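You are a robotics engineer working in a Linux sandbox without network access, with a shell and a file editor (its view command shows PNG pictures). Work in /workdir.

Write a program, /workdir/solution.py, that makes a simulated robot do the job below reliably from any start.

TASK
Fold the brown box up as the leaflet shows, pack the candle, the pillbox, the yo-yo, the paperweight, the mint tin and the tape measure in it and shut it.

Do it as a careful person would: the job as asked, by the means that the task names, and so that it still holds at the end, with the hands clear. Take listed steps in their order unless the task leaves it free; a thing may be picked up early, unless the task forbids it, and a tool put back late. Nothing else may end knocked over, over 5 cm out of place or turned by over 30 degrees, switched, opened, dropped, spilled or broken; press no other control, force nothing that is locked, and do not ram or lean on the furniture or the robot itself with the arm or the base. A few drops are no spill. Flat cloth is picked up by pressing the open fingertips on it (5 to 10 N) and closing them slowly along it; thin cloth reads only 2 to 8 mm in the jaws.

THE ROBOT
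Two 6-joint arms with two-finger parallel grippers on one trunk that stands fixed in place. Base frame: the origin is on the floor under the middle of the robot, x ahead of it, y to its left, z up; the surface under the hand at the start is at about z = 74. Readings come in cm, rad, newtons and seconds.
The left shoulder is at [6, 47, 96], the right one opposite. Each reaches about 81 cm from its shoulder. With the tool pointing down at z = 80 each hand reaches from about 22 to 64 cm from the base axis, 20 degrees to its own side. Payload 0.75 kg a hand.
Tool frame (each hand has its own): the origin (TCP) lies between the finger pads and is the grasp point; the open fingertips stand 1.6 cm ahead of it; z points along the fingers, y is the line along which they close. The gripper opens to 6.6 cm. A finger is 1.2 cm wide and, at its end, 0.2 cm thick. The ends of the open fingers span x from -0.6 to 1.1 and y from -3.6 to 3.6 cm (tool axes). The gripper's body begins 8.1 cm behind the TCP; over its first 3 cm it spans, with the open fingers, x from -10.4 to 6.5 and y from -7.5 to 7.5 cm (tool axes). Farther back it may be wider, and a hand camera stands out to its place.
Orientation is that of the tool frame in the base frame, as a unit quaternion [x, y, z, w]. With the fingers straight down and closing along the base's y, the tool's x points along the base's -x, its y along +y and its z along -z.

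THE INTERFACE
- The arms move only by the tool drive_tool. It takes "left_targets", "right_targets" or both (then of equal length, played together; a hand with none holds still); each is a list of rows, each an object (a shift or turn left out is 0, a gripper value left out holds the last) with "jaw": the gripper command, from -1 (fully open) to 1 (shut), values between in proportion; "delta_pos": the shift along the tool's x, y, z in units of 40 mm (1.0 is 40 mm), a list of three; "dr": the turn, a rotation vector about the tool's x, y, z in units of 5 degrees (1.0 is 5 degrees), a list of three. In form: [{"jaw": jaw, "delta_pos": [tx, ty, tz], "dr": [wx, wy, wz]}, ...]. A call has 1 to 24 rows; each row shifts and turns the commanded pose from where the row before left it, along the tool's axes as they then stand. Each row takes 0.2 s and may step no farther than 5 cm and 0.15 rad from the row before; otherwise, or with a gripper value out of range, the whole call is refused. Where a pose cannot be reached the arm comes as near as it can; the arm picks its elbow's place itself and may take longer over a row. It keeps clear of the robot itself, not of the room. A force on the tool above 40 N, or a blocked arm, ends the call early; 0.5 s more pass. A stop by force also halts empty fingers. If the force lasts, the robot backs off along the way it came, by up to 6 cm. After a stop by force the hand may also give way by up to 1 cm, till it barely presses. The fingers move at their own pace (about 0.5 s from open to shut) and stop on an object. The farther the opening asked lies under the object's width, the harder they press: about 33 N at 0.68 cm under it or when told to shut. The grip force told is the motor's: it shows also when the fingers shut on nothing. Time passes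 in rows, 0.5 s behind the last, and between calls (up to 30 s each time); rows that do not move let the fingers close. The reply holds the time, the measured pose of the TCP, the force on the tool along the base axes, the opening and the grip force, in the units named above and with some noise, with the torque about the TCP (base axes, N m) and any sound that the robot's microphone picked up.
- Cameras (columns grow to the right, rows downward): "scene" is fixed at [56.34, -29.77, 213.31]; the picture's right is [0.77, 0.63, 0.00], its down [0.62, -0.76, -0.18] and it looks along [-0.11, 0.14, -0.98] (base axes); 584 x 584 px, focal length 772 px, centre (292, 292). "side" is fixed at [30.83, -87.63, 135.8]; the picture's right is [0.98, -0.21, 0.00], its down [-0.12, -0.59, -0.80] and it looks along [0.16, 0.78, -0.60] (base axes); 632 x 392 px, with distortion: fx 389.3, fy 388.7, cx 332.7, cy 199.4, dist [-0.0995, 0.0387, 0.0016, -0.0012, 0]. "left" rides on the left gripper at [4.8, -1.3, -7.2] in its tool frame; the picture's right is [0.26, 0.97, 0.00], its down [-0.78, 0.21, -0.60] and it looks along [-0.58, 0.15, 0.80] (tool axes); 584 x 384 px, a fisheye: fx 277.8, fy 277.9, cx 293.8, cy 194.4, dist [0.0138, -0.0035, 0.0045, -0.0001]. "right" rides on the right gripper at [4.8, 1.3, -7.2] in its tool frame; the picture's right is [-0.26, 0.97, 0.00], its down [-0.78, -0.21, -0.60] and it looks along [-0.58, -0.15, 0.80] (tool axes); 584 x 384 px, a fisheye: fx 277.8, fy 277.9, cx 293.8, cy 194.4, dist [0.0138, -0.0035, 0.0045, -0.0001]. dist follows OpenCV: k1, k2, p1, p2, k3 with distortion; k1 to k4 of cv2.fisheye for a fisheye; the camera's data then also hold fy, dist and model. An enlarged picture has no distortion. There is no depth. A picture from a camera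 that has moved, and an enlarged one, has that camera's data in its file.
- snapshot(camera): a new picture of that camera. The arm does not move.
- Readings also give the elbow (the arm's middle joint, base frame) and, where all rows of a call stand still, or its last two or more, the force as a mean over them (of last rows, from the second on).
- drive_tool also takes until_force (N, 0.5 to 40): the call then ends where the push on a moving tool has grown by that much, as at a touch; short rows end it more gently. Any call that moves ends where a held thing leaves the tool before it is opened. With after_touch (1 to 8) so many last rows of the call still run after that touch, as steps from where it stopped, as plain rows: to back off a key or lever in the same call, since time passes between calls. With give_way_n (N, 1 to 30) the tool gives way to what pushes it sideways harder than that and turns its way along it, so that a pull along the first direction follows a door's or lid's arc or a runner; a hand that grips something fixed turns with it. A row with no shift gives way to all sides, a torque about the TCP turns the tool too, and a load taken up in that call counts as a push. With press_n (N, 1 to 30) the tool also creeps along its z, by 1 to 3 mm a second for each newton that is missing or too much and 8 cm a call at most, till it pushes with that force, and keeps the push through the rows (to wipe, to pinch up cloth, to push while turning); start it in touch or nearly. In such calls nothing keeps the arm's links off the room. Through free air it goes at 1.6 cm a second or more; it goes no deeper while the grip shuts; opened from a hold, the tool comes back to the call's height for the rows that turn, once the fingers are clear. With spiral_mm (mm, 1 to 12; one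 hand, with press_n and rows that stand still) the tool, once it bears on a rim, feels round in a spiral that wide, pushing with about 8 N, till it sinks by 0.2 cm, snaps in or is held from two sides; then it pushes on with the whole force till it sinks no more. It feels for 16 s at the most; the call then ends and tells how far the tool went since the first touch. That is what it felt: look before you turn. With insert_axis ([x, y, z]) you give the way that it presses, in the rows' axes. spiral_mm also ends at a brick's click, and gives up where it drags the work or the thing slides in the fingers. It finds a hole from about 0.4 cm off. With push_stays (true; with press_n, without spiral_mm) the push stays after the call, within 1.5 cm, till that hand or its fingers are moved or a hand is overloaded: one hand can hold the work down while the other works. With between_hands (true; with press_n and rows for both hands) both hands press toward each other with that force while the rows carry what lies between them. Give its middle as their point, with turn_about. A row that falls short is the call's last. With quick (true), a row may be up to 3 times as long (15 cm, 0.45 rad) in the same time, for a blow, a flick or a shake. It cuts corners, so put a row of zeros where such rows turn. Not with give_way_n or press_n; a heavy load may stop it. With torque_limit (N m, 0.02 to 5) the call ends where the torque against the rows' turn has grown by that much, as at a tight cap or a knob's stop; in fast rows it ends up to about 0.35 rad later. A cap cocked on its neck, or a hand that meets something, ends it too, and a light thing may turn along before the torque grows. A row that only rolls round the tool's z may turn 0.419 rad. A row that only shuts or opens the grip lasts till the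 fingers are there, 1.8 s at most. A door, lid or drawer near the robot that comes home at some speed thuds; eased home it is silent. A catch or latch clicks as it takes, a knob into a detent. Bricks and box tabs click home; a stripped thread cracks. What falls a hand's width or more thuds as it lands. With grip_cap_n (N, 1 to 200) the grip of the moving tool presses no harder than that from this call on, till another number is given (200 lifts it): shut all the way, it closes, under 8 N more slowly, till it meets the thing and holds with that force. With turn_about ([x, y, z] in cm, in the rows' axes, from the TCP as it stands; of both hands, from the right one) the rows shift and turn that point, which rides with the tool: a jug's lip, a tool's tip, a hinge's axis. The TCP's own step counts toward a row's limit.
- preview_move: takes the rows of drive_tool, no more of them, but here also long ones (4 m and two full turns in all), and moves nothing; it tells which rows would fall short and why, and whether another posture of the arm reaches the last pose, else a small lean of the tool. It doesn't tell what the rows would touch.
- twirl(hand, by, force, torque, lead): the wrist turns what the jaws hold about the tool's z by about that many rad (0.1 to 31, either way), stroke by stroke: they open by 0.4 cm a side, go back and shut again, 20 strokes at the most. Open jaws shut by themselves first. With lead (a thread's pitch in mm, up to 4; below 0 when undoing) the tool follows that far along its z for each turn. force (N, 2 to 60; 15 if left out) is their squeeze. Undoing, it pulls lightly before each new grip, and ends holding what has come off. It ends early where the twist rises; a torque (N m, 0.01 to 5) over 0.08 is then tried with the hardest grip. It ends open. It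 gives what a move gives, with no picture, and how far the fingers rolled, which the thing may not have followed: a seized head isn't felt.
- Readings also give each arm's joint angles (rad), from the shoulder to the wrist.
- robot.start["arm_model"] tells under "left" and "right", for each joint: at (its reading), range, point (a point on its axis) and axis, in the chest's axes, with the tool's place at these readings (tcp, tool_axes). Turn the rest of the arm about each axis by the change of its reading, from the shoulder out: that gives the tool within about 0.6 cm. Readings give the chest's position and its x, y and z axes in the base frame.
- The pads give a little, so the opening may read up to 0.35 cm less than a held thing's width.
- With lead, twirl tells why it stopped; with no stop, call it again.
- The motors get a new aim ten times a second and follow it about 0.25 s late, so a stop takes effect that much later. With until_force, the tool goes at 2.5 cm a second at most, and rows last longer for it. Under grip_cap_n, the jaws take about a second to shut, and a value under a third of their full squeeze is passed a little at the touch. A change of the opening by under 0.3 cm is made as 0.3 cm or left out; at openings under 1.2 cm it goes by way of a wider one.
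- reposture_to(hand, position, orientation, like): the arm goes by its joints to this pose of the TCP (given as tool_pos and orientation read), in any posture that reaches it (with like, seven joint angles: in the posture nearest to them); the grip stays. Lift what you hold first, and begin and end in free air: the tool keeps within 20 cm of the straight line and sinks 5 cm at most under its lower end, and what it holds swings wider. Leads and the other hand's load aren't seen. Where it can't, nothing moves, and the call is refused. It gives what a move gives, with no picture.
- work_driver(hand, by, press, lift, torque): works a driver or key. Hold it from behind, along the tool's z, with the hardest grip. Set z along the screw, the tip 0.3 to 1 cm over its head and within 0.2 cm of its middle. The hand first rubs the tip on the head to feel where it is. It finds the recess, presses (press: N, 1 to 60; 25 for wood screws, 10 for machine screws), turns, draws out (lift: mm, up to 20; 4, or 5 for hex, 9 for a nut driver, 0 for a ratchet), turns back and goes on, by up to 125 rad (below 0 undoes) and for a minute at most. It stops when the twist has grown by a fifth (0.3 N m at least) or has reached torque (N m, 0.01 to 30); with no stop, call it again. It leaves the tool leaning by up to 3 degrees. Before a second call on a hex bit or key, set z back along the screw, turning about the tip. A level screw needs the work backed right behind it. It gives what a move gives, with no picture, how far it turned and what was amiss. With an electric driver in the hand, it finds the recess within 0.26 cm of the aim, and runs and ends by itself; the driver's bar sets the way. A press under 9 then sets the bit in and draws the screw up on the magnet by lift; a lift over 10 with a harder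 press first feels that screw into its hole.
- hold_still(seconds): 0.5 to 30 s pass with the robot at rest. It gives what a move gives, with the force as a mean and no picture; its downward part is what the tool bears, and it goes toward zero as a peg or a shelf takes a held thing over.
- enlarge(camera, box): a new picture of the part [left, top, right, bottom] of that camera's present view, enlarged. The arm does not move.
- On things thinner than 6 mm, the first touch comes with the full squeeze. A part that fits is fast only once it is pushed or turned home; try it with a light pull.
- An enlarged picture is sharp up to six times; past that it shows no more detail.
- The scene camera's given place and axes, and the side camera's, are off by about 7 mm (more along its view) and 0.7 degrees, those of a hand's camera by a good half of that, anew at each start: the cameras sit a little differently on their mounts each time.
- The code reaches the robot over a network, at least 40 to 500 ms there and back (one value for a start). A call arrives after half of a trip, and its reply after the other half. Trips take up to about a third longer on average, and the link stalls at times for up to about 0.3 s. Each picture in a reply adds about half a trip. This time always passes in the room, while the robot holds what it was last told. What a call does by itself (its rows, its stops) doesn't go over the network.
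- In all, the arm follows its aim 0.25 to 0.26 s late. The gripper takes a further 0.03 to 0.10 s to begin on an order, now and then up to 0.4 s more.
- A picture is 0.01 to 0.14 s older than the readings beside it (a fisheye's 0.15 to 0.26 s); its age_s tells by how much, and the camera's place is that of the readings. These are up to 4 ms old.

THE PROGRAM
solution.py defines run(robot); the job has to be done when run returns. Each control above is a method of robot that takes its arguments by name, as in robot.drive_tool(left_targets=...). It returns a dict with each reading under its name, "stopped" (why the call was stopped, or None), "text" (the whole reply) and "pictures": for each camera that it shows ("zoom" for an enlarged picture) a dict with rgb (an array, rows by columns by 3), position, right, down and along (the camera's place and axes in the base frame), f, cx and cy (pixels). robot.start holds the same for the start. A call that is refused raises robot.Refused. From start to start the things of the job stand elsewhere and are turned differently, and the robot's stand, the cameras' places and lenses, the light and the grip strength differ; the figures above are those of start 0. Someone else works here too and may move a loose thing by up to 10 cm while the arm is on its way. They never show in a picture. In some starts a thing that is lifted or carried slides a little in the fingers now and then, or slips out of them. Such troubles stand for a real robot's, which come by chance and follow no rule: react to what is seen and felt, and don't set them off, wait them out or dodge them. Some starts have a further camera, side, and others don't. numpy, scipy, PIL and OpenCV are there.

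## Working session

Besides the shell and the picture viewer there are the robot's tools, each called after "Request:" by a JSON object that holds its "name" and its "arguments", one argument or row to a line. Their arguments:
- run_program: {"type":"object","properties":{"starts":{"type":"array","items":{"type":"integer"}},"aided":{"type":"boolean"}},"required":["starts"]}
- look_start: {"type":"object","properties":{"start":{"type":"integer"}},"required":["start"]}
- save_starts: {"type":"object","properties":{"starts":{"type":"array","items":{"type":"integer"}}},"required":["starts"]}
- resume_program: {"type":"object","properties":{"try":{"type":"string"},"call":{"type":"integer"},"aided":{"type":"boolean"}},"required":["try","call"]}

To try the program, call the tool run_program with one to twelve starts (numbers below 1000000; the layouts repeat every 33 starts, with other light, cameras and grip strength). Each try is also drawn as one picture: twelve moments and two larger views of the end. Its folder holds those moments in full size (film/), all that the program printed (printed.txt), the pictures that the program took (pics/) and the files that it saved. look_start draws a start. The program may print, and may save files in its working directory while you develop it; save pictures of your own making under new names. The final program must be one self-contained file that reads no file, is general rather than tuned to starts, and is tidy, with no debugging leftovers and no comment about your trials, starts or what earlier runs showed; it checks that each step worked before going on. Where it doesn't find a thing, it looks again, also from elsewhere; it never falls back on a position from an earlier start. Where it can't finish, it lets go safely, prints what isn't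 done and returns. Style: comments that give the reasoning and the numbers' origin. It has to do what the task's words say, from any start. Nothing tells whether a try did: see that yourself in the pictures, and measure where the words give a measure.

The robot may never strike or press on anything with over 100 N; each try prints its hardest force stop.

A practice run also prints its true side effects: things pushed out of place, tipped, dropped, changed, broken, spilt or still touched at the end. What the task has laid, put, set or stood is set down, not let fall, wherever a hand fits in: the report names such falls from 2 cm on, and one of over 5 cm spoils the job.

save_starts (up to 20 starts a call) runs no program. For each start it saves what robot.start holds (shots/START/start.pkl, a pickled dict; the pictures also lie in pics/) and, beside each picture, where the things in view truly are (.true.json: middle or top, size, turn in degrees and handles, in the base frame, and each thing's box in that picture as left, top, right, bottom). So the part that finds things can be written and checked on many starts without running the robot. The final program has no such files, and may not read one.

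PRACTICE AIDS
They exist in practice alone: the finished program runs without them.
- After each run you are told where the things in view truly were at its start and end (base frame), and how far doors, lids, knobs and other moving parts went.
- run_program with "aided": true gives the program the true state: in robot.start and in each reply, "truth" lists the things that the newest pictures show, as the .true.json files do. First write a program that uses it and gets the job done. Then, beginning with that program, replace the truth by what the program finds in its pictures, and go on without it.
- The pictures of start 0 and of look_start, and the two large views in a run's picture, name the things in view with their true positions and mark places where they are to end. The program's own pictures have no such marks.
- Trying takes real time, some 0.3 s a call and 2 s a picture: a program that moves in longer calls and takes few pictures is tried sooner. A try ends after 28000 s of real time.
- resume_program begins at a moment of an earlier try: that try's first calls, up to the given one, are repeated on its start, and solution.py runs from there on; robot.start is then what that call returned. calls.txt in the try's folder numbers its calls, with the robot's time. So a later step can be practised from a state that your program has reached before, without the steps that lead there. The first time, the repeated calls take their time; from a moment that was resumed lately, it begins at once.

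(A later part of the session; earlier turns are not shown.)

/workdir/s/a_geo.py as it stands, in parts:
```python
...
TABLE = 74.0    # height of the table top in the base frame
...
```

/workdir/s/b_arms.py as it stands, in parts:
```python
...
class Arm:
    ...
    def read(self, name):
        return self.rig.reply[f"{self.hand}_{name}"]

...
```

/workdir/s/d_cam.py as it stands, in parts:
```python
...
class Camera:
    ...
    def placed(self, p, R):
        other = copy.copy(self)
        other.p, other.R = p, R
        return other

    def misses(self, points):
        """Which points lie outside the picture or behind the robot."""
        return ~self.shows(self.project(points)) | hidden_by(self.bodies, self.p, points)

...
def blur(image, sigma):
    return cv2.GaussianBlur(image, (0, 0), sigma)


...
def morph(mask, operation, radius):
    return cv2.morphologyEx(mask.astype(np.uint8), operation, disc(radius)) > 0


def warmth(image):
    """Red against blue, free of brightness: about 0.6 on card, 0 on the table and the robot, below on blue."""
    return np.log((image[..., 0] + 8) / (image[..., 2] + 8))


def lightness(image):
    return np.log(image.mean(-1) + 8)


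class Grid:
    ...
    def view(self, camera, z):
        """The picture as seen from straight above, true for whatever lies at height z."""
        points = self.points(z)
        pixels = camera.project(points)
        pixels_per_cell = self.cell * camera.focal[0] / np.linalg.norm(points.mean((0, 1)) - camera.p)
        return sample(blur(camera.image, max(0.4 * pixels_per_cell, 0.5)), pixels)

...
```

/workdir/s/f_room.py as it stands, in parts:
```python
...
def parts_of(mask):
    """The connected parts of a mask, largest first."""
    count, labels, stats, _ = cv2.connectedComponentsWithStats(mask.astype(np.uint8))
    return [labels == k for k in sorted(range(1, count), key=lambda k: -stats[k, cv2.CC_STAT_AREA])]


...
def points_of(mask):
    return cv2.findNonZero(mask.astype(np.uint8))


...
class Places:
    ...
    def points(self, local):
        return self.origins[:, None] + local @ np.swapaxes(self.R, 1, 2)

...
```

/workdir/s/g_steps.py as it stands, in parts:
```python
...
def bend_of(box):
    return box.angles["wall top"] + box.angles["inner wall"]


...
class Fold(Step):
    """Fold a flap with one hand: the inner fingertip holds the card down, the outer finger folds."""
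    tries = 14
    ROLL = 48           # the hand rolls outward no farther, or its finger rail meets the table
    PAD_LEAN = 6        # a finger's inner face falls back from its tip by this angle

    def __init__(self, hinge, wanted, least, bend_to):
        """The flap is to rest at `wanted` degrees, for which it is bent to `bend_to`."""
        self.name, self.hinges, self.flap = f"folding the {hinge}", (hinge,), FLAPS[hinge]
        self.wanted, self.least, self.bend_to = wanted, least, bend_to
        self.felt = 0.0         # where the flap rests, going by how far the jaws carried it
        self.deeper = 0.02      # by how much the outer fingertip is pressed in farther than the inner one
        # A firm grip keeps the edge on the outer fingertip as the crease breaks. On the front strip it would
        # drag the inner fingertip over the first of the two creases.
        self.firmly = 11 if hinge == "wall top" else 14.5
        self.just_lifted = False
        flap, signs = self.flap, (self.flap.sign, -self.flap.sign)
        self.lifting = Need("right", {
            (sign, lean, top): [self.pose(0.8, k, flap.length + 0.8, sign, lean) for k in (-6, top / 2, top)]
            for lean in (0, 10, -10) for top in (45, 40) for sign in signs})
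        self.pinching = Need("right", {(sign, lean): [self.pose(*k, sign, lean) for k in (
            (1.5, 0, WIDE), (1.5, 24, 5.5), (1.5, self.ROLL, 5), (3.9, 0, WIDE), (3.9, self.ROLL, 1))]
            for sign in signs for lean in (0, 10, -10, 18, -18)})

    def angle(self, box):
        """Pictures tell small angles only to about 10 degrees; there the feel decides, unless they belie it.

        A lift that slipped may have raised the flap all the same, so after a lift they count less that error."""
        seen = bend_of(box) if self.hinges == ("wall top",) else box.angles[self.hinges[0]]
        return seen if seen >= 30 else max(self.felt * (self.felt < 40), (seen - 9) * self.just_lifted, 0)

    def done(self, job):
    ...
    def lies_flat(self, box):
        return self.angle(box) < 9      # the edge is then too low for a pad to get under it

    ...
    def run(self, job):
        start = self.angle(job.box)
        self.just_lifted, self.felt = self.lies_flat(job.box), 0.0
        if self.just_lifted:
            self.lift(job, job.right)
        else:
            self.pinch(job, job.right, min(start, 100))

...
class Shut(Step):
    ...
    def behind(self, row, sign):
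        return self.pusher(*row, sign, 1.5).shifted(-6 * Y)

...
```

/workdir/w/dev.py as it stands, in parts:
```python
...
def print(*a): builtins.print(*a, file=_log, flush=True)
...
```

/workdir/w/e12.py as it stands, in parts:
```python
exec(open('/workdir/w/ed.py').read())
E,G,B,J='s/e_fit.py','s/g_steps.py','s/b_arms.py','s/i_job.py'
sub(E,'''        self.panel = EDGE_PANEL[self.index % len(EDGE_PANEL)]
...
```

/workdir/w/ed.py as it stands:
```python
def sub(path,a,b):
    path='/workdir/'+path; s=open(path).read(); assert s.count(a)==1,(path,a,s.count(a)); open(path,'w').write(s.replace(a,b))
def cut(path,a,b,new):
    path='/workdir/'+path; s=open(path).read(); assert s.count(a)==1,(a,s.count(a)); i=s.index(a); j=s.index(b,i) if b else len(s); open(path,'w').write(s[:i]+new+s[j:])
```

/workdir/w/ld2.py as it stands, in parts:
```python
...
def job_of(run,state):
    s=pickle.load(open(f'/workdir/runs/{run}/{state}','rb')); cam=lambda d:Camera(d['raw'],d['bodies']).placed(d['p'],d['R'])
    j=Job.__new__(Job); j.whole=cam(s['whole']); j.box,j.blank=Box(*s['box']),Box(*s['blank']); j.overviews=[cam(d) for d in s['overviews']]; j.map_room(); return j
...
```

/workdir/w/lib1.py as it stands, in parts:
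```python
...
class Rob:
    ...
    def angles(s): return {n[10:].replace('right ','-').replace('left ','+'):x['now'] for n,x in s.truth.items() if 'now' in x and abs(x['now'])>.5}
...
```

```bash
cd /workdir; python3 - <<'E'
exec(open('/workdir/w/ed.py').read())
sub('s/g_steps.py','''    tries = 14
''','''    tries = 18
''')
sub('s/g_steps.py','''        self.just_lifted = False
''','''        self.lifts = 0          # how many were made in a row
''')
sub('s/g_steps.py','''        A lift that slipped may have raised the flap all the same, so after a lift they count less that error."""
        seen = bend_of(box) if self.hinges == ("wall top",) else box.angles[self.hinges[0]]
        return seen if seen >= 30 else max(self.felt * (self.felt < 40), (seen - 9) * self.just_lifted, 0)
''','''        Lifts that slipped may have raised the flap all the same, so with each of them the pictures count more."""
        seen = bend_of(box) if self.hinges == ("wall top",) else box.angles[self.hinges[0]]
        doubt = (seen, 9, 4, 0)[min(self.lifts, 3)]
        return seen if seen >= 30 else max(self.felt * (self.felt < 40), seen - doubt, 0)
''')
sub('s/g_steps.py','''        self.just_lifted, self.felt = self.lies_flat(job.box), 0.0
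        if self.just_lifted:
''','''        self.lifts, self.felt = (self.lifts + 1) * self.lies_flat(job.box), 0.0
        if self.lifts:
''')
E
grep -B3 -A2 -h -E "fell short|40 N|in the way|left the tool\)" runs/102_*/out.txt | cut -c1-140
python3 - <<'E'
exec(open("/workdir/w/ld2.py").read())
for run in sorted(glob.glob('/workdir/runs/102_start*')+glob.glob('/workdir/runs/098_start*')+glob.glob('/workdir/runs/090_start*')):
    run=os.path.basename(run); j=job_of(run,os.path.basename(sorted(glob.glob(f'/workdir/runs/{run}/state_*.pkl'))[0])); r=j.room; g=r.grid
    cams=[c.placed(j.whole.p,j.whole.R) for c in j.overviews]
    views = np.array([g.view(c, TABLE) for c in cams]); behind = np.array([c.misses(g.points(TABLE)) for c in cams])
    br=(np.array([blur(lightness(v), 2) for v in views]) - 9 * behind).argmax(0); view=np.take_along_axis(views, br[None, ..., None], 0)[0]; seen=~behind.all(0)
    warm, light = blur(warmth(view), 1) - r.neutral, lightness(view) - r.light
    P=parts_of(morph(seen & (warm < -0.25), cv2.MORPH_CLOSE, 1))[:2]
    print(run[9:],'board',np.round(np.sort(cv2.minAreaRect(points_of(r.off_board<0))[1])*.4,1),'unseen %.2f'%(~seen[r.off_board<0]).mean(),*[f'| {p.sum()*.16:.0f} w{np.median(warm[p]):.2f} l{np.percentile(light[p],[10,50,90])}' for p in P])
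E
```

```text
  look 162 t254 [40.3 -7.4] -9 ns24
   way r (1, -10) 1.1
   STOP 180 row 3 (right hand): the force on the tool passed its limit 
Stopped (the force on the tool passed its limit at 40 N); looking again.
  look 188 t297 [43.1 -8.4] -10 ns76
   way r (1, -18) 2.3
--
  move 779 candle right [29.9  4.3] -> [ 33.2 -14.9] pitch 0 packs
     seen [0. 0.] w 4.47
   STOP 790 row 4 (right hand): the held thing left the tool; the comma
Stopped (the held thing left the tool); looking again.
  look 798 t1507 [ 38.8 -11.3] 7 K68
  things cand pill yo-y pape mint tape
--
  move 859 mint tin left [34.8 15.6] -> [32.   3.8] pitch 0 
     seen [0.12 0.12] w 4.13
   STOP 870 row 13 (left hand): the held thing left the tool; the comma
Stopped (the held thing left the tool); looking again.
  look 878 t1514 [ 37.1 -10.9] 5 
  things cand[-6.1 -3.4] pill[-6.6  3. ] yo-y[-0.3 -4. ] pape[-0.8  2.9] mint tape
--
   way r (1, 10, 45) 1.4
  look 720 t1437 [ 39.3 -10.6] 5 nw12
   STOP 739 row 4 (right hand): the force on the tool passed its limit 
Stopped (the force on the tool passed its limit at 40 N); looking again.
  look 747 t1484 [ 40.3 -10.4] 6 nw90
STEP 747 folding the tuck
--
STEP 444 folding the far wing
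   way r (-1, 10, 45) 1.3
    463 ['right hand out of reach, approached as far as the arm can: row 2 (row 2: joint 6 at its end (1 is at the shoulder); short by 1.0 c
Stopped (the right hand fell short); looking again.
  look 471 t758 [ 32.1 -14.7] 31 fw9
   way r (-1, 10) 1.1
    486 ['right hand out of reach, approached as far as the arm can: row 2 (row 2: joint 6 at its end (1 is at the shoulder); short by 0.5 c
Stopped (the right hand fell short); looking again.
  look 494 t788 [ 30.9 -14.9] 28 fw32
   way r (-1, 18) 1.5
    507 ['right hand out of reach, approached as far as the arm can: row 3 (row 3: joint 6 at its end (1 is at the shoulder); short by 0.4 c
Stopped (the right hand fell short); looking again.
  look 515 t816 [ 29.9 -14.8] 23 fw52
  carry to [ 33. -25.] 28.0
--
  look 934 t1568 [ 38.1 -13.2] 8 
  things cand[-6.4 -3.1] pill[-5.9  3. ] yo-y[-0.4 -3.9] pape[-0.9  3. ] mint tape
  move 935 mint tin left [61. 15.] -> [34. 10.] pitch 25 
Stopped (something is in the way); looking again.
  look 948 t1594 [ 38.1 -13.2] 8 
  things cand[-6.4 -3.1] pill[-5.9  3. ] yo-y[-0.4 -3.9] pape[-0.9  3. ] mint tape
--
  look 88 t102 [ 44.7 -19. ] 7 
STEP 88 folding the near side
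   STOP 106 row 3 (right hand): the force on the tool passed its limit 
Stopped (the force on the tool passed its limit at 40 N); looking again.
  look 114 t142 [ 45.2 -18.8] 7 ns9
   way r (1, -10) 1.4
20 board [19.2 28.4] unseen 0.00 | 361 w-0.42 l[-0.66 -0.51 -0.4 ] | 121 w-0.35 l[-0.81 -0.34  0.09]
21 board [18.8 28. ] unseen 0.00 | 383 w-0.42 l[-0.66 -0.5  -0.39] | 122 w-0.34 l[-0.7  -0.27  0.11]
22 board [19.4 28.7] unseen 0.00 | 369 w-0.42 l[-0.68 -0.5  -0.37] | 127 w-0.35 l[-0.78 -0.34  0.11]
23 board [19.3 28.3] unseen 0.00 | 359 w-0.42 l[-0.78 -0.61 -0.43] | 94 w-0.33 l[-0.9  -0.35  0.12]
24 board [18.8 28. ] unseen 0.00 | 373 w-0.43 l[-0.53 -0.4  -0.33] | 169 w-0.32 l[-0.72 -0.17  0.19]
25 board [19.2 28.4] unseen 0.00 | 362 w-0.42 l[-0.76 -0.6  -0.47] | 88 w-0.35 l[-0.77 -0.34  0.1 ]
26 board [19.2 28. ] unseen 0.00 | 355 w-0.42 l[-0.64 -0.46 -0.34] | 132 w-0.33 l[-0.74 -0.29  0.09]
27 board [19.  28.3] unseen 0.00 | 382 w-0.43 l[-0.51 -0.37 -0.29] | 114 w-0.36 l[-0.64 -0.16  0.25]
28 board [19.6 28.8] unseen 0.15 | 331 w-0.43 l[-0.6  -0.46 -0.35] | 40 w-0.38 l[-0.69 -0.28  0.22]
29 board [19.2 28.6] unseen 0.00 | 371 w-0.42 l[-0.76 -0.57 -0.39] | 12 w-0.41 l[-1.51 -0.72  0.08]
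30 board [18.8 27.6] unseen 0.00 | 375 w-0.42 l[-0.71 -0.55 -0.42] | 92 w-0.36 l[-0.72 -0.27  0.19]
31 board [19.2 28. ] unseen 0.07 | 340 w-0.43 l[-0.52 -0.43 -0.36] | 91 w-0.35 l[-0.69 -0.25  0.17]
101 board [19.8 28.6] unseen 0.00 | 362 w-0.42 l[-0.6  -0.47 -0.39] | 80 w-0.30 l[-0.75 -0.23  0.13]
103 board [19.4 28.6] unseen 0.00 | 378 w-0.42 l[-0.56 -0.45 -0.37] | 120 w-0.34 l[-0.71 -0.24  0.16]
107 board [18.8 28. ] unseen 0.32 | 253 w-0.43 l[-0.63 -0.5  -0.35] | 113 w-0.37 l[-0.62 -0.18  0.24]
109 board [19.2 28.3] unseen 0.00 | 357 w-0.42 l[-0.65 -0.48 -0.4 ] | 132 w-0.34 l[-0.73 -0.3   0.09]
112 board [19.3 28.6] unseen 0.00 | 379 w-0.43 l[-0.56 -0.45 -0.38] | 94 w-0.37 l[-0.82 -0.39  0.1 ]
115 board [19.3 28.6] unseen 0.00 | 364 w-0.42 l[-0.65 -0.46 -0.36] | 24 w-0.27 l[-0.54 -0.1   0.08]
116 board [19.2 28.4] unseen 0.00 | 363 w-0.42 l[-0.72 -0.55 -0.35] | 148 w-0.35 l[-0.82 -0.35  0.09]
120 board [18.4 27.6] unseen 0.00 | 354 w-0.42 l[-0.67 -0.52 -0.37] | 99 w-0.33 l[-0.74 -0.25  0.13]
123 board [18.8 28. ] unseen 0.00 | 369 w-0.43 l[-0.52 -0.4  -0.34] | 76 w-0.32 l[-0.7  -0.23  0.15]
130 board [18.4 28. ] unseen 0.23 | 282 w-0.43 l[-0.49 -0.36 -0.28] | 50 w-0.32 l[-0.49 -0.08  0.29]
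32 board [19.3 28.3] unseen 0.00 | 362 w-0.43 l[-0.66 -0.49 -0.38] | 150 w-0.33 l[-0.82 -0.33  0.08]
99 board [18.8 28. ] unseen 0.00 | 385 w-0.43 l[-0.67 -0.5  -0.4 ]
131 board [19.3 28.3] unseen 0.00 | 359 w-0.42 l[-0.69 -0.49 -0.31] | 123 w-0.34 l[-0.72 -0.26  0.15]
133 board [19.6 28.5] unseen 0.04 | 365 w-0.42 l[-0.56 -0.41 -0.34] | 130 w-0.34 l[-0.75 -0.3   0.09]
137 board [19.2 28.3] unseen 0.00 | 365 w-0.42 l[-0.64 -0.45 -0.31] | 61 w-0.32 l[-0.76 -0.25  0.13]
138 board [19.3 28.5] unseen 0.02 | 366 w-0.43 l[-0.72 -0.56 -0.45] | 0 w-0.28 l[-0.48 -0.48 -0.48]
139 board [19.5 28.4] unseen 0.00 | 379 w-0.43 l[-0.54 -0.41 -0.33] | 83 w-0.37 l[-0.73 -0.25  0.2 ]
141 board [19.2 28.4] unseen 0.00 | 372 w-0.42 l[-0.62 -0.47 -0.39] | 159 w-0.32 l[-0.76 -0.25  0.12]
143 board [19.6 28.5] unseen 0.00 | 378 w-0.43 l[-0.76 -0.58 -0.46] | 26 w-0.28 l[-0.63 -0.17  0.05]
144 board [19.3 28.3] unseen 0.00 | 360 w-0.42 l[-0.57 -0.49 -0.43] | 105 w-0.32 l[-0.67 -0.24  0.08]
146 board [18.8 27.6] unseen 0.00 | 353 w-0.42 l[-0.75 -0.55 -0.41] | 159 w-0.34 l[-0.85 -0.35  0.06]
147 board [19.6 28.5] unseen 0.00 | 368 w-0.42 l[-0.69 -0.54 -0.43] | 46 w-0.32 l[-0.51 -0.21  0.18]
150 board [19.2 20.8] unseen 0.43 | 148 w-0.41 l[-0.52 -0.42 -0.37] | 139 w-0.30 l[-0.61 -0.12  0.15]
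151 board [16.4 19. ] unseen 0.00 | 158 w-0.32 l[-0.8  -0.32  0.1 ] | 151 w-0.41 l[-0.71 -0.53 -0.36]
```

```bash
cd /workdir; ls; ls s w; wc -l s/*; cat w/build.sh
```

```text
pics
runs
s
shots
solution.py
start0
trace.txt
w
s:
a_geo.py
b_arms.py
c_box.py
d_cam.py
e_fit.py
f_room.py
g_steps.py
h_pack.py
i_job.py

w:
blank.png
build.sh
cal1.py
dev.py
e1.py
e10.py
e11.py
e12.py
e2.py
e3.py
e4.py
e5.py
e6.py
e7.py
e8.py
e9.py
e_pinch.py
ed.py
exp_servo.py
fail1.py
fing.py
fit1.pkl
fit1.py
fr1.py
kin.py
last.sh
ld2.py
lib0.py
lib1.py
lifts.py
load.py
m.png
m2.png
map.py
mk.sh
mock.py
mont.py
o1
o1.txt
o2
o2.sh
o2.txt
out.sh
outl.py
p1.py
p2.py
p2_front_ok.py
p3.py
q.py
rect0.py
s_bak10
s_bak10b
s_bak11a
s_bak12a
s_bak13a
s_bak14a
s_bak15a
s_bak16a
s_bak17a
s_bak18a
s_bak9
servo.py
servo2.py
servo3.py
servo4.py
servo5.py
servo6.py
t1.py
t10.py
t11.py
t12.py
t13.py
t14.py
t15.py
t16.py
t2.py
t20.py
t21.py
t22.py
t23.py
t24.py
t25.py
t26.py
t27.py
t28.py
t29.py
t3.py
t30.py
t31.py
t32.py
t33.py
t34.py
t35.py
t36.py
t37.py
t4.py
t5.py
t6.py
t7.py
t8.py
t9.py
trc.sh
vis0.py
vis1.py
x.py
x1.py
x2.py
x3.py
xbuild.sh
   227 s/a_geo.py
   262 s/b_arms.py
   191 s/c_box.py
   123 s/d_cam.py
   231 s/e_fit.py
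   193 s/f_room.py
   775 s/g_steps.py
   463 s/h_pack.py
   298 s/i_job.py
  2763 total
#!/bin/bash
# build.sh [TRUST] [RESUME] [UNTIL]
cd /workdir; cat s/*.py w/dev.py > solution.py
printf 'VERBOSE=%s\nRESUME="%s"\nUNTIL="%s"\nFROM="%s"\n' "${1:-1}" "$2" "$3" "$4" >> solution.py
python3 -c "exec(open('/workdir/solution.py').read())"; rm -f out.txt
```

```bash
cd /workdir; cat s/f_room.py
```

```text
# ------------------------------------------------------------------------------------------ the table's map

CARD_WARMTH = 0.46      # how much warmer card is than the grey table, under any light
BOARD_TOP, THING_TOP, BASKET_TOP = 0.9, 3.6, 7.6       # heights over the table


def neutral_of(view, seen):
    """Warmth and lightness of the table, the commonest bright and colourless surface in a view."""
    warm, light = warmth(view)[seen], lightness(view)[seen]
    plain = (abs(warm) < 0.25) & (light > np.percentile(light, 35))
    counts, edges = np.histogram(warm[plain], 25, (-0.25, 0.25))
    common = plain & (abs(warm - edges[counts.argmax()] - 0.01) < 0.03)
    return np.median(warm[common]), np.median(light[common])


def find_box(camera, box, turns):
    """Slide the box's silhouette over the card-coloured parts of the table, turned by each of `turns`."""
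    grid = Grid((0, -90), (90, 45), 0.5)
    view, seen = grid.view(camera, TABLE), ~camera.misses(grid.points(TABLE))
    neutral, table_light = neutral_of(view, seen)
    card = np.clip((warmth(view) - neutral) / CARD_WARMTH * 2 - 1, -1, 1)
    card[~seen | ((card < 0) & (lightness(view) < table_light - 0.7))] = 0      # the robot hides what lies there
    patch = Grid(box.origin[:2] - 40, box.origin[:2] + 40.1, grid.cell)
    shape = box.cast(camera.p, unit(patch.points(TABLE) - camera.p))[1] >= 0
    rim = morph(shape, cv2.MORPH_DILATE, 4) & ~shape
    # The rim weighs as much as the shape, so a stretch of wooden floor scores nothing.
    template = (shape / shape.sum() - rim / rim.sum()).astype(np.float32)
    best = (-np.inf,)
    for angle in turns:
        turned = cv2.warpAffine(template, cv2.getRotationMatrix2D((80, 80), -float(angle), 1), (161, 161))
        score = cv2.filter2D(card.astype(np.float32), -1, turned, borderType=cv2.BORDER_CONSTANT)
        cell = np.unravel_index(score.argmax(), score.shape)
        best = max(best, (score[cell], *grid.xy[cell], angle))
    score, x, y, angle = best
    return box.moved((x, y, TABLE), (box.yaw + angle + 180) % 360 - 180), score


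def parts_of(mask):
    """The connected parts of a mask, largest first."""
    count, labels, stats, _ = cv2.connectedComponentsWithStats(mask.astype(np.uint8))
    return [labels == k for k in sorted(range(1, count), key=lambda k: -stats[k, cv2.CC_STAT_AREA])]


def filled(shape, corners):
    return cv2.fillPoly(np.zeros(shape, np.uint8), [np.round(corners).astype(np.int32)], 1) > 0


def points_of(mask):
    return cv2.findNonZero(mask.astype(np.uint8))


class Room:
    """Where the table ends and how high the things on it stand."""
    LEVELS = vec(0, 1.6, 4.2, 6.2, 8.3, 11, 15, 20)

    def __init__(self, cameras, blank):
        """The pictures differ in where the arms stand; the brightest of them shows each spot."""
        self.caution = 0.0      # room that is asked on top, after a move was refused
        grid = self.grid = Grid((5, -85), (90, 65), 0.4)
        views = np.array([grid.view(camera, TABLE) for camera in cameras])
        behind = np.array([camera.misses(grid.points(TABLE)) for camera in cameras])
        brightest = (np.array([blur(lightness(view), 2) for view in views]) - 9 * behind).argmax(0)
        view, seen = np.take_along_axis(views, brightest[None, ..., None], 0)[0], ~behind.all(0)
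        self.in_view = -grid.distance_to(cameras[0].shows(cameras[0].project(grid.points(TABLE))))
        self.neutral, self.light = neutral_of(view, seen)
        warm, light = blur(warmth(view), 1) - self.neutral, lightness(view) - self.light
        on_blank = morph(panel_under(blank.local(grid.points(TABLE))[..., :2]) >= 0, cv2.MORPH_DILATE, 5)

        blue = parts_of(morph(seen & (warm < -0.25), cv2.MORPH_CLOSE, 1))
        if not blue:
            raise Unfinished("the board is not in view")
        board = filled(seen.shape, cv2.boxPoints(cv2.minAreaRect(points_of(blue[0]))))
        self.off_board = grid.distance_to(board)
        open_ground = morph(seen, cv2.MORPH_ERODE, 2) & ~on_blank & (self.off_board > 1.5)

        # The table's near edge is the line that best parts its grey from the wooden floor and the robot's stand.
        near = open_ground & (abs(grid.xy[..., 1]) < 45) & (grid.xy[..., 0] < 55)
        votes, lines = np.where((abs(warm) < 0.12) & (light > -0.45), 1, -1)[near], []
        for heading in range(-70, 71, 2):
            inward = vec(cos(heading), sin(heading))
            below, marks = np.histogram(grid.xy[near] @ inward, np.arange(0, 40, grid.cell), weights=votes)
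            lines.append((np.cumsum(below).min() + votes[grid.xy[near] @ inward < 0].sum(),
                          marks[np.cumsum(below).argmin() + 1], *inward))
        self.edge = vec(*min(lines)[1:])

        # Leaflet and baskets are cream-coloured, a little warmer than the table even where that is shaded.
        standing = open_ground & (abs(warm) > 0.055) & (self.support(grid.xy) > 2)
        self.height = np.select([self.off_board < -1.8, board], [THING_TOP, BOARD_TOP], 0.0)
        brown = morph(warm > 0.2, cv2.MORPH_OPEN, 2)
        for part in parts_of(morph(morph(standing, cv2.MORPH_OPEN, 1), cv2.MORPH_CLOSE, 2)):
            if part.sum() * grid.cell ** 2 > 25:
                part = filled(part.shape, cv2.convexHull(points_of(part)))
                if len(parts_of(part & brown)) > 4:
                    # The leaflet, known by its many drawings, leans back: it rises by 1.3 cm a cm at most.
                    self.height[part] = (1 + 1.3 * grid.cell * np.cumsum(part, axis=1))[part]
                else:
                    self.height[morph(part, cv2.MORPH_DILATE, 3)] = BASKET_TOP
        self.clear = np.array([grid.distance_to(self.height > max(level - 0.6, 0)) for level in self.LEVELS])

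    def support(self, points):
        """How far inside the table's edge the points lie."""
        return points[..., :2] @ self.edge[1:] - self.edge[0]

    def clearance(self, points):
        """Level distance from each point to the nearest thing that stands as high."""
        level = np.clip(np.searchsorted(self.LEVELS, points[..., 2] - TABLE, "right") - 1, 0, None)
        cells = np.clip(np.round(self.grid.cells(points)), 0, vec(*self.height.shape[::-1]) - 1).astype(int)
        return self.clear[level, cells[..., 1], cells[..., 0]]

    def ease(self, hand, p, R):
        return np.minimum(ease(hand, p, R), self.clearance(outline_of(p, R)).min(-1) - 0.8) - self.caution


class Need(NamedTuple):
    """What a step asks of one arm: any one of the ways, each a few key poses in the box frame."""
    hand: str
    ways: dict

    def room_at(self, places):
        return np.max([places.ease(self.hand, poses) for poses in self.ways.values()], 0)


class InView(NamedTuple):
    """What a step asks of the scene camera: to see most of these points of the box frame."""
    points: np.ndarray

    def room_at(self, places):
        """A lack counts for little, since a good view is not worth a cramped arm."""
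        inside = places.room.grid.look_up(places.room.in_view, places.points(self.points))
        return np.maximum(np.median(inside, 1) - 1.5, -0.4)


class Places:
    """Many places for the box, judged all at once."""

    def __init__(self, room, origins, yaws):
        self.room, self.origins, self.yaws = room, origins, yaws
        self.R = turn(UP, yaws)

    def points(self, local):
        return self.origins[:, None] + local @ np.swapaxes(self.R, 1, 2)

    def only(self, chosen):
        return Places(self.room, self.origins[chosen], self.yaws[chosen])

    def footing(self, box):
        """Room round the box; its floor and side walls have to lie on the table."""
        clear = self.room.clearance(self.points(box.local(box.edges()[::4]))).min(1) - 0.6
        reach = HALF_WIDTH + (4.2 if box.angles["near side"] < 50 else 0)
        feet = [(-reach, 0, 0)] + [(-9, y, 0) for y in (-8, 8)] + [(-7, -26, 0)]
        return np.minimum(clear, self.room.support(self.points(np.array(feet))).min(1))

    def ease(self, hand, poses):
        p = self.points(np.array([pose.p for pose in poses]))
        R = self.R[:, None] @ np.array([pose.R for pose in poses])
        return np.fmin(self.room.ease(hand, p, R).min(1), wrist_ease(inverse(hand, p, R)))

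    def suit(self, needs):
        return np.min([np.full(len(self.yaws), 9.0)] + [need.room_at(self) for need in needs], 0)


def place_of(room, box):
    return Places(room, box.origin[None], vec(box.yaw))


def best_way(room, box, need):
    """The first way that has room enough, or else the roomiest."""
    here = place_of(room, box)
    return max(need.ways, key=lambda way: min(here.ease(need.hand, need.ways[way])[0], 0.5))


def better_place(room, box, needs, later, carry):
    """Where to move the box for `needs`, with an eye on `later`; None if it is as well off where it is."""
    here = place_of(room, box)
    now = min(here.suit(needs)[0], here.footing(box)[0] + 1)
    if now >= 0:
        return None
    yaws = np.arange(-60, 36, 4.0) if carry.turns else box.yaw
    x, y, yaw = (k.ravel() for k in np.meshgrid(np.arange(26, 50.0), np.arange(-38, -4.0), yaws))
    places = Places(room, np.c_[x, y, np.full_like(x, TABLE)], yaw)
    least = min(here.footing(box)[0], 0.3) - 0.3
    for share in (1, 0.75, 0.5, 0.25):      # the way there has to be as free as the place itself
        on_the_way = Places(room, box.origin + (places.origins - box.origin) * share,
                            box.yaw + (places.yaws - box.yaw) * share)
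        places = places.only(on_the_way.footing(box) >= least)
        if not len(places.yaws):
            return None
    suit = np.minimum(places.suit(needs + [carry.need]), places.footing(box) + 1)
    trip = np.linalg.norm(places.origins - box.origin, axis=1) + abs(places.yaws - box.yaw) / 4
    best = np.argmax(np.minimum(suit, 1.5) + 0.3 * np.clip(places.suit(later), -4, 1) - 0.02 * trip)
    return box.moved(places.origins[best], places.yaws[best]) if suit[best] > now + 0.3 else None
```

```bash
cd /workdir; cat s/i_job.py
```

```text
# ------------------------------------------------------------------------------------------------- the job

# Calibration views in the blank's frame: fingertips (x, y, z), turn about the vertical, lean toward -y and +x.
VIEWS = {"right": [(-5, 0, 17, 0, 0, 0), (-3, -5, 11, -69, 0, 0), (3, 5, 10, -34, 23, 11),
                   (1, -3, 10, 69, 17, -17), (5, 7, 11, 126, -6, 23), (-5, 7, 9, 57, -17, 11),
                   (-5, -10, 9, 11, 11, -23), (7, -5, 9, 137, 23, 0)],
         "left": [(-3, 21, 17, 0, 0, -11), (-1, 17, 11, -57, 11, -17), (1, 11, 11, -34, 23, -29),
                  (-3, 19, 10, -126, 17, -6), (-1, 9, 11, -92, 6, -34), (-7, 15, 10, 34, -6, -23),
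                  (3, 19, 10, 69, 23, -17), (5, 17, 10, -137, 29, -17)]}


def view_poses(hand):
    return [hand_at(vec(x, y, z), -UP, Y, WIDE).turned(spin(np.radians([b, -a, 0])) @ turn(UP, heading), vec(x, y, z))
            for x, y, z, heading, a, b in VIEWS[hand]]


def parking_places(hand, target):
    """Poses close to the shoulder and high over the table, from which the hand's camera looks at the target."""
    places = [shoulder(hand) + turn(UP, SIDE[hand] * heading) @ vec(out, 0, -4)
              for heading in range(-45, 76, 15) for out in (27, 33)]
    toward = [unit((target - tips) * (1, 1, 0)) for tips in places]
    return [hand_at(tips, way * sin(32) - UP * cos(32), np.cross(UP, way), WIDE) for tips, way in zip(places, toward)]


class Job:
    def __init__(self, robot):
        self.rig = Rig(robot)
        self.right, self.left = self.rig.arms
        self.arms = {arm.hand: arm for arm in self.rig.arms}
        self.whole = Camera(robot.start["pictures"]["scene"], self.rig.bodies())    # kept at its true pose
        self.given_R = self.whole.R
        self.box = Box((42, -15, TABLE), 0)
        self.room, self.overviews, self.sightings = None, [], []
        self.steps = [Fold("far side", 78, 66, 155), Fold("near side", 78, 66, 155),
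                      Ear("near", "front"), Ear("near", "back"), Ear("far", "back"), Ear("far", "front"),
                      Fold("wall top", 24, 18, 58), RaiseFront(), RollFront(),
                      Fold("far wing", 90, 82, 172), Fold("near wing", 90, 82, 172), Fold("tuck", 63, 55, 128),
                      BackEars(), RaiseBack(), Pack(), Shut()]

    # ---- seeing

    def scene(self, points=None):
        """A scene picture at the camera's true pose: all of it, or enlarged round the points."""
        camera = self.rig.picture("scene", self.room, None if points is None else self.whole.frame_round(points))
        return camera.placed(self.whole.p, self.whole.R @ self.given_R.T @ camera.R)

    def hand_view(self, arm):
        camera = self.rig.picture(arm.hand, self.room)
        given = Pose(camera.p, camera.R)
        return camera.placed(*true_camera(arm.hand, arm.joints(), given, arm.zero, arm.mount)[:2]), given

    def surround(self, spare):
        edges = self.box.edges()[::8]
        return np.concatenate([edges + spare * k for k in (X, -X, Y, -Y)])

    def other(self, arm):
        return self.left if arm is self.right else self.right

    def park(self, arm, points, kept_free, watching=False):
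        """Take a hand to where it hides none of the points and keeps out of the balls `kept_free`."""
        def cost(pose):
            q = arm.solve(pose)
            body, room = body_of(arm.hand, q), (self.room.ease if self.room else ease)(arm.hand, pose.p, pose.R)
            blocked = gap_between(arm.sweep(pose), self.other(arm).body()) < 0
            return (30 * hidden_by(body, self.whole.p, points).mean() + 5 * (room < 0) + 20 * blocked
                    + max(10 - gap_between(body, kept_free), 0) + abs(q - arm.joints())[:3].sum() / 4
                    + watching * np.linalg.norm(pose.p - self.box.origin) / 40)

        place = min(parking_places(arm.hand, points.mean(0)), key=cost)
        if np.linalg.norm(place.p - arm.goal.p) > 1:
            arm.unload()
            arm.cap = 200
            arm.travel(place, self.headroom())

    def clear_view(self, points, watching=None):
        """Take the hands up and out of the scene camera's view of these points; one may be wanted to watch."""
        for arm in sorted(self.rig.arms, key=lambda k: k is watching):
            if arm is watching or not arm.is_up() or hidden_by(arm.body(), self.whole.p, points).any():
                self.park(arm, points, self.other(arm).body(), arm is watching)

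    def travel(self, arm, pose):
        """Take a hand to `pose`; the other arm makes way unless it is at work."""
        other, sweep = self.other(arm), arm.sweep(pose)
        if other.is_up() and gap_between(sweep, other.body()) < 6:
            self.park(other, self.surround(1), sweep)
        arm.unload()
        arm.cap = 200
        arm.travel(pose, self.headroom())

    def headroom(self):
        return max(self.box.edges()[:, 2].max() - TABLE + 4, 9)

    def look(self, hinges=(), earlier=None):
        """Find the box and the angles of its creases anew; `hinges` may have changed a lot.

        Where the picture belies the shape that a step should have left, the `earlier` one is tried as well."""
        for attempt, box in enumerate([self.box, earlier or self.box] * 2):
            if not self.guarded(lambda: self.clear_view(self.surround(1 + 5 * attempt), self.right)):
                continue
            for arm in self.rig.arms:
                arm.regain_step()
            if attempt:
                self.box = find_box(self.scene(), box, np.arange(-45, 46, 3))[0]
            fit = read_box(self.scene(self.surround(4)), self.hand_view(self.right)[0], self.box, hinges)
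            # The lid may reach out of the camera's view, but the enlargement must not have cut off more than that.
            framed, in_view = (k.shows(k.project(fit.box.edges())).mean() for k in (fit.camera, self.whole))
            if fit.share > 0.6 and framed > 0.9 * max(in_view, 0.5):
                self.box = fit.box
                return
        raise Unfinished("the box is not to be seen")

    def box_has_moved(self):
        """Check, past the arms, whether somebody has moved the box while they were on their way."""
        fit = place_box(self.scene(self.surround(10)), self.box)
        moved = fit.share > 0.5 and np.linalg.norm(fit.box.edges() - self.box.edges(), axis=1).mean() > 0.6
        if moved:
            self.box = fit.box
        return moved

    def glance(self):
        if self.box_has_moved():
            raise Snag("the box has moved")

    def support(self, point):
        """Height of the surface that a thing stands on there."""
        if self.box.holds(point):
            return TABLE + CARD
        return TABLE + BOARD_TOP * (self.room.grid.look_up(self.room.off_board, point) < 0)

    def open_to_search(self, view, things):
        """The cells of a view that lie on the table, clear of the baskets and of the things that are found."""
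        points = view.grid.points(TABLE + THING_TOP + 1)
        apart = [np.linalg.norm((points - thing.foot)[..., :2], axis=-1) > 2.4 for thing in things.values()]
        return np.logical_and.reduce(apart + [self.room.clearance(points) > 1, self.room.support(points) > 0])

    def find_things(self):
        """The things by name. Those that the first picture misses are sought farther, then from the hands,
        and at last as having fallen over."""
        floor = self.box.point(np.array([(x, y, 0) for x in (-10, 10) for y in (-9, 9)]))
        places = np.r_[floor[:, :2], self.room.grid.xy[self.room.off_board < 0]]
        things, views, missing = {}, [], KINDS
        for spare, arm in ((5, None), (16, None), (16, self.left), (16, self.right)):
            low, high = places.min(0) - spare, places.max(0) + spare
            region = Grid(low + 4, high - 2, 3).points(TABLE + 2).reshape(-1, 3)
            self.clear_view(region, arm)
            views.append(TopView(self.hand_view(arm)[0] if arm else self.scene(region), low, high, TABLE + 2.6))
            for name, thing in views[-1].find(missing, self.open_to_search(views[-1], things), self.support).items():
                # From a slant the foot of a thing that is known can pass for the top of one that is missing.
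                if all(np.linalg.norm(thing.foot - other.foot) > 3.5 for other in things.values()):
                    things[name] = thing
            missing = [kind for kind in KINDS if kind.name not in things]
            if not missing:
                break
        for kind in missing:
            props = np.concatenate([self.box.edges()] + [thing.rim() for thing in things.values()])
            foot = views[1].find_fallen(kind, self.open_to_search(views[1], things), self.support, props)[0].foot
            near = Grid(foot[:2] - 6, foot[:2] + 6, 2).points(TABLE + 2).reshape(-1, 3)
            self.clear_view(near)
            view = TopView(self.scene(near), foot[:2] - 7, foot[:2] + 7, TABLE + 2.6)
            thing, score = view.find_fallen(kind, self.open_to_search(view, things), self.support, props)
            if score > 0.6:        # the things score 0.85 or more, stray edges up to 0.55
                things[kind.name] = thing
        return things

    def survey(self):
        """Find the blank, and from its outline the true pose of the scene camera."""
        for attempt in range(4):
            self.overviews.append(self.scene() if attempt else self.whole)
            self.box, score = find_box(self.overviews[-1], self.box, np.arange(-180, 180, 3))
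            anywhere = Grid((25, -55), (60, 25), 5).points(TABLE).reshape(-1, 3)
            self.clear_view(self.surround(3) if score > 1 else anywhere)
            self.overviews.append(self.scene())
            self.box = find_box(self.overviews[-1], self.box, np.arange(-180, 180, 3))[0]
            camera = self.scene(self.surround(4))
            fit = fit_edges(camera, self.box, (16, 10, 6, 4, 3, 2, 2), box_play=(2, 3), camera_play=(1.0, 0.7))
            if fit.share > 0.7:
                self.box = fit.box
                self.whole = self.whole.placed(fit.camera.p, fit.camera.R @ camera.R.T @ self.whole.R)
                self.blank = self.box
                self.map_room()
                return
        raise Unfinished("the blank is not to be seen")

    def map_room(self):
        self.room = Room([camera.placed(self.whole.p, self.whole.R) for camera in self.overviews], self.blank)

    def calibrate(self, arm):
        """Look at the blank from many sides to learn where the hand truly is."""
        views = view_poses(arm.hand)
        for k in range(2 * len(views)):
            seen = sum(sighting.hand == arm.hand for sighting in self.sightings)
            if k >= len(views) and seen >= 6:
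                break
            pose = eased(arm.hand, self.world(views[k % len(views)].shifted(3 * UP * (k // len(views)))), spare=1)
            if self.room.ease(arm.hand, pose.p, pose.R) < 0:
                continue
            self.travel(arm, pose)
            arm.settle(0.1, 1)
            camera, given = self.hand_view(arm)
            if self.box_has_moved():
                self.look()
                continue
            fit = fit_edges(camera, self.box, (40, 30, 20, 14, 9, 6, 4, 3, 3), camera_play=(1, 4))
            if fit.count >= 40 and fit.share > 0.75:
                self.sightings.append(sighting_of(arm.hand, arm.joints(), given, fit))
                self.put_right(calibrate(self.rig.arms, self.sightings, self.box.origin))
        if sum(sighting.hand == arm.hand for sighting in self.sightings) < 4:
            raise Unfinished(f"the {arm.hand} hand's camera does not find the blank")

    def put_right(self, change):
        self.sightings = [seen._replace(found=change(seen.found)) for seen in self.sightings]
        self.whole = self.whole.placed(*change(Pose(self.whole.p, self.whole.R))[:2])
        self.box, self.blank = (box.put(change(Pose(box.origin, box.R))) for box in (self.box, self.blank))

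    # ---- working

    def world(self, pose):
        return self.box.world(pose)

    def way(self, need):
        return best_way(self.room, self.box, need)

    def hover(self, arm, pose, rise=7.0, glance=True):
        """Bring a hand over a pose of the box frame."""
        self.travel(arm, eased(arm.hand, self.world(pose).shifted(rise * UP), spare=-0.25))
        if glance:
            self.glance()

    def guarded(self, work):
        """Returns whether the work ran through; if a move ends early, both hands let go and back off."""
        try:
            work()
            return True
        except Snag as snag:
            print(f"Stopped ({snag}); looking again.")
            for arm in self.rig.arms:
                self.room.caution += 1.0 * (not arm.in_step)
                arm.back_off()
            return False

    def attempt(self, work, hinges=()):
        before = self.box
        self.guarded(work)
        self.look(hinges, before)

    def needs_of(self, steps):
        edges = self.box.local(self.box.edges())
        return [need for step in steps for need in step.needs(self.box)] + [
            InView(edges[EDGE_PANEL == NAMES.index(hinge)]) for step in steps for hinge in step.hinges]

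    def make_room(self, needs, later):
        for _ in range(3):
            carry = Carry(self.room, self.box)
            place = better_place(self.room, self.box, needs, later, carry)
            if place is None:
                return
            self.attempt(lambda: carry.run(self, place))

    def work_through(self, step, later):
        self.room.caution = 0.0
        for _ in range(step.tries):
            if step.done(self):
                return
            self.make_room(self.needs_of([step]), self.needs_of(later))
            self.attempt(lambda: step.run(self), step.hinges)
        if not (step.done(self) or step.will_do(self)):
            raise Unfinished(f"{step.name} does not take")

    def prepare(self):
        self.survey()
        self.calibrate(self.right)
        self.look()
        sides = self.steps[:2]
        # The left hand is calibrated about where it will work, over the blank's front.
        self.make_room([Need("left", {0: [hand_at(vec(-2, 14, 3), -UP, Y)]})], self.needs_of(sides))
        self.calibrate(self.left)
        self.map_room()
        self.look()
        # The handier side goes first; once it stands, the blank is easily carried by it.
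        here = place_of(self.room, self.box)
        self.steps[:2] = sorted(sides, key=lambda step: -min(here.suit(step.needs(self.box))[0], 1.5))

    def run(self):
        try:
            self.prepare()
            while self.steps:
                self.work_through(self.steps[0], self.steps[1:3])
                self.steps.pop(0)
        except (Unfinished, Snag, self.rig.robot.Refused) as trouble:
            print(f"Giving up: {trouble}. Not done: {', '.join(step.name for step in self.steps)}.")
            for arm in self.rig.arms:
                arm.back_off()


def run(robot):
    Job(robot).run()
```

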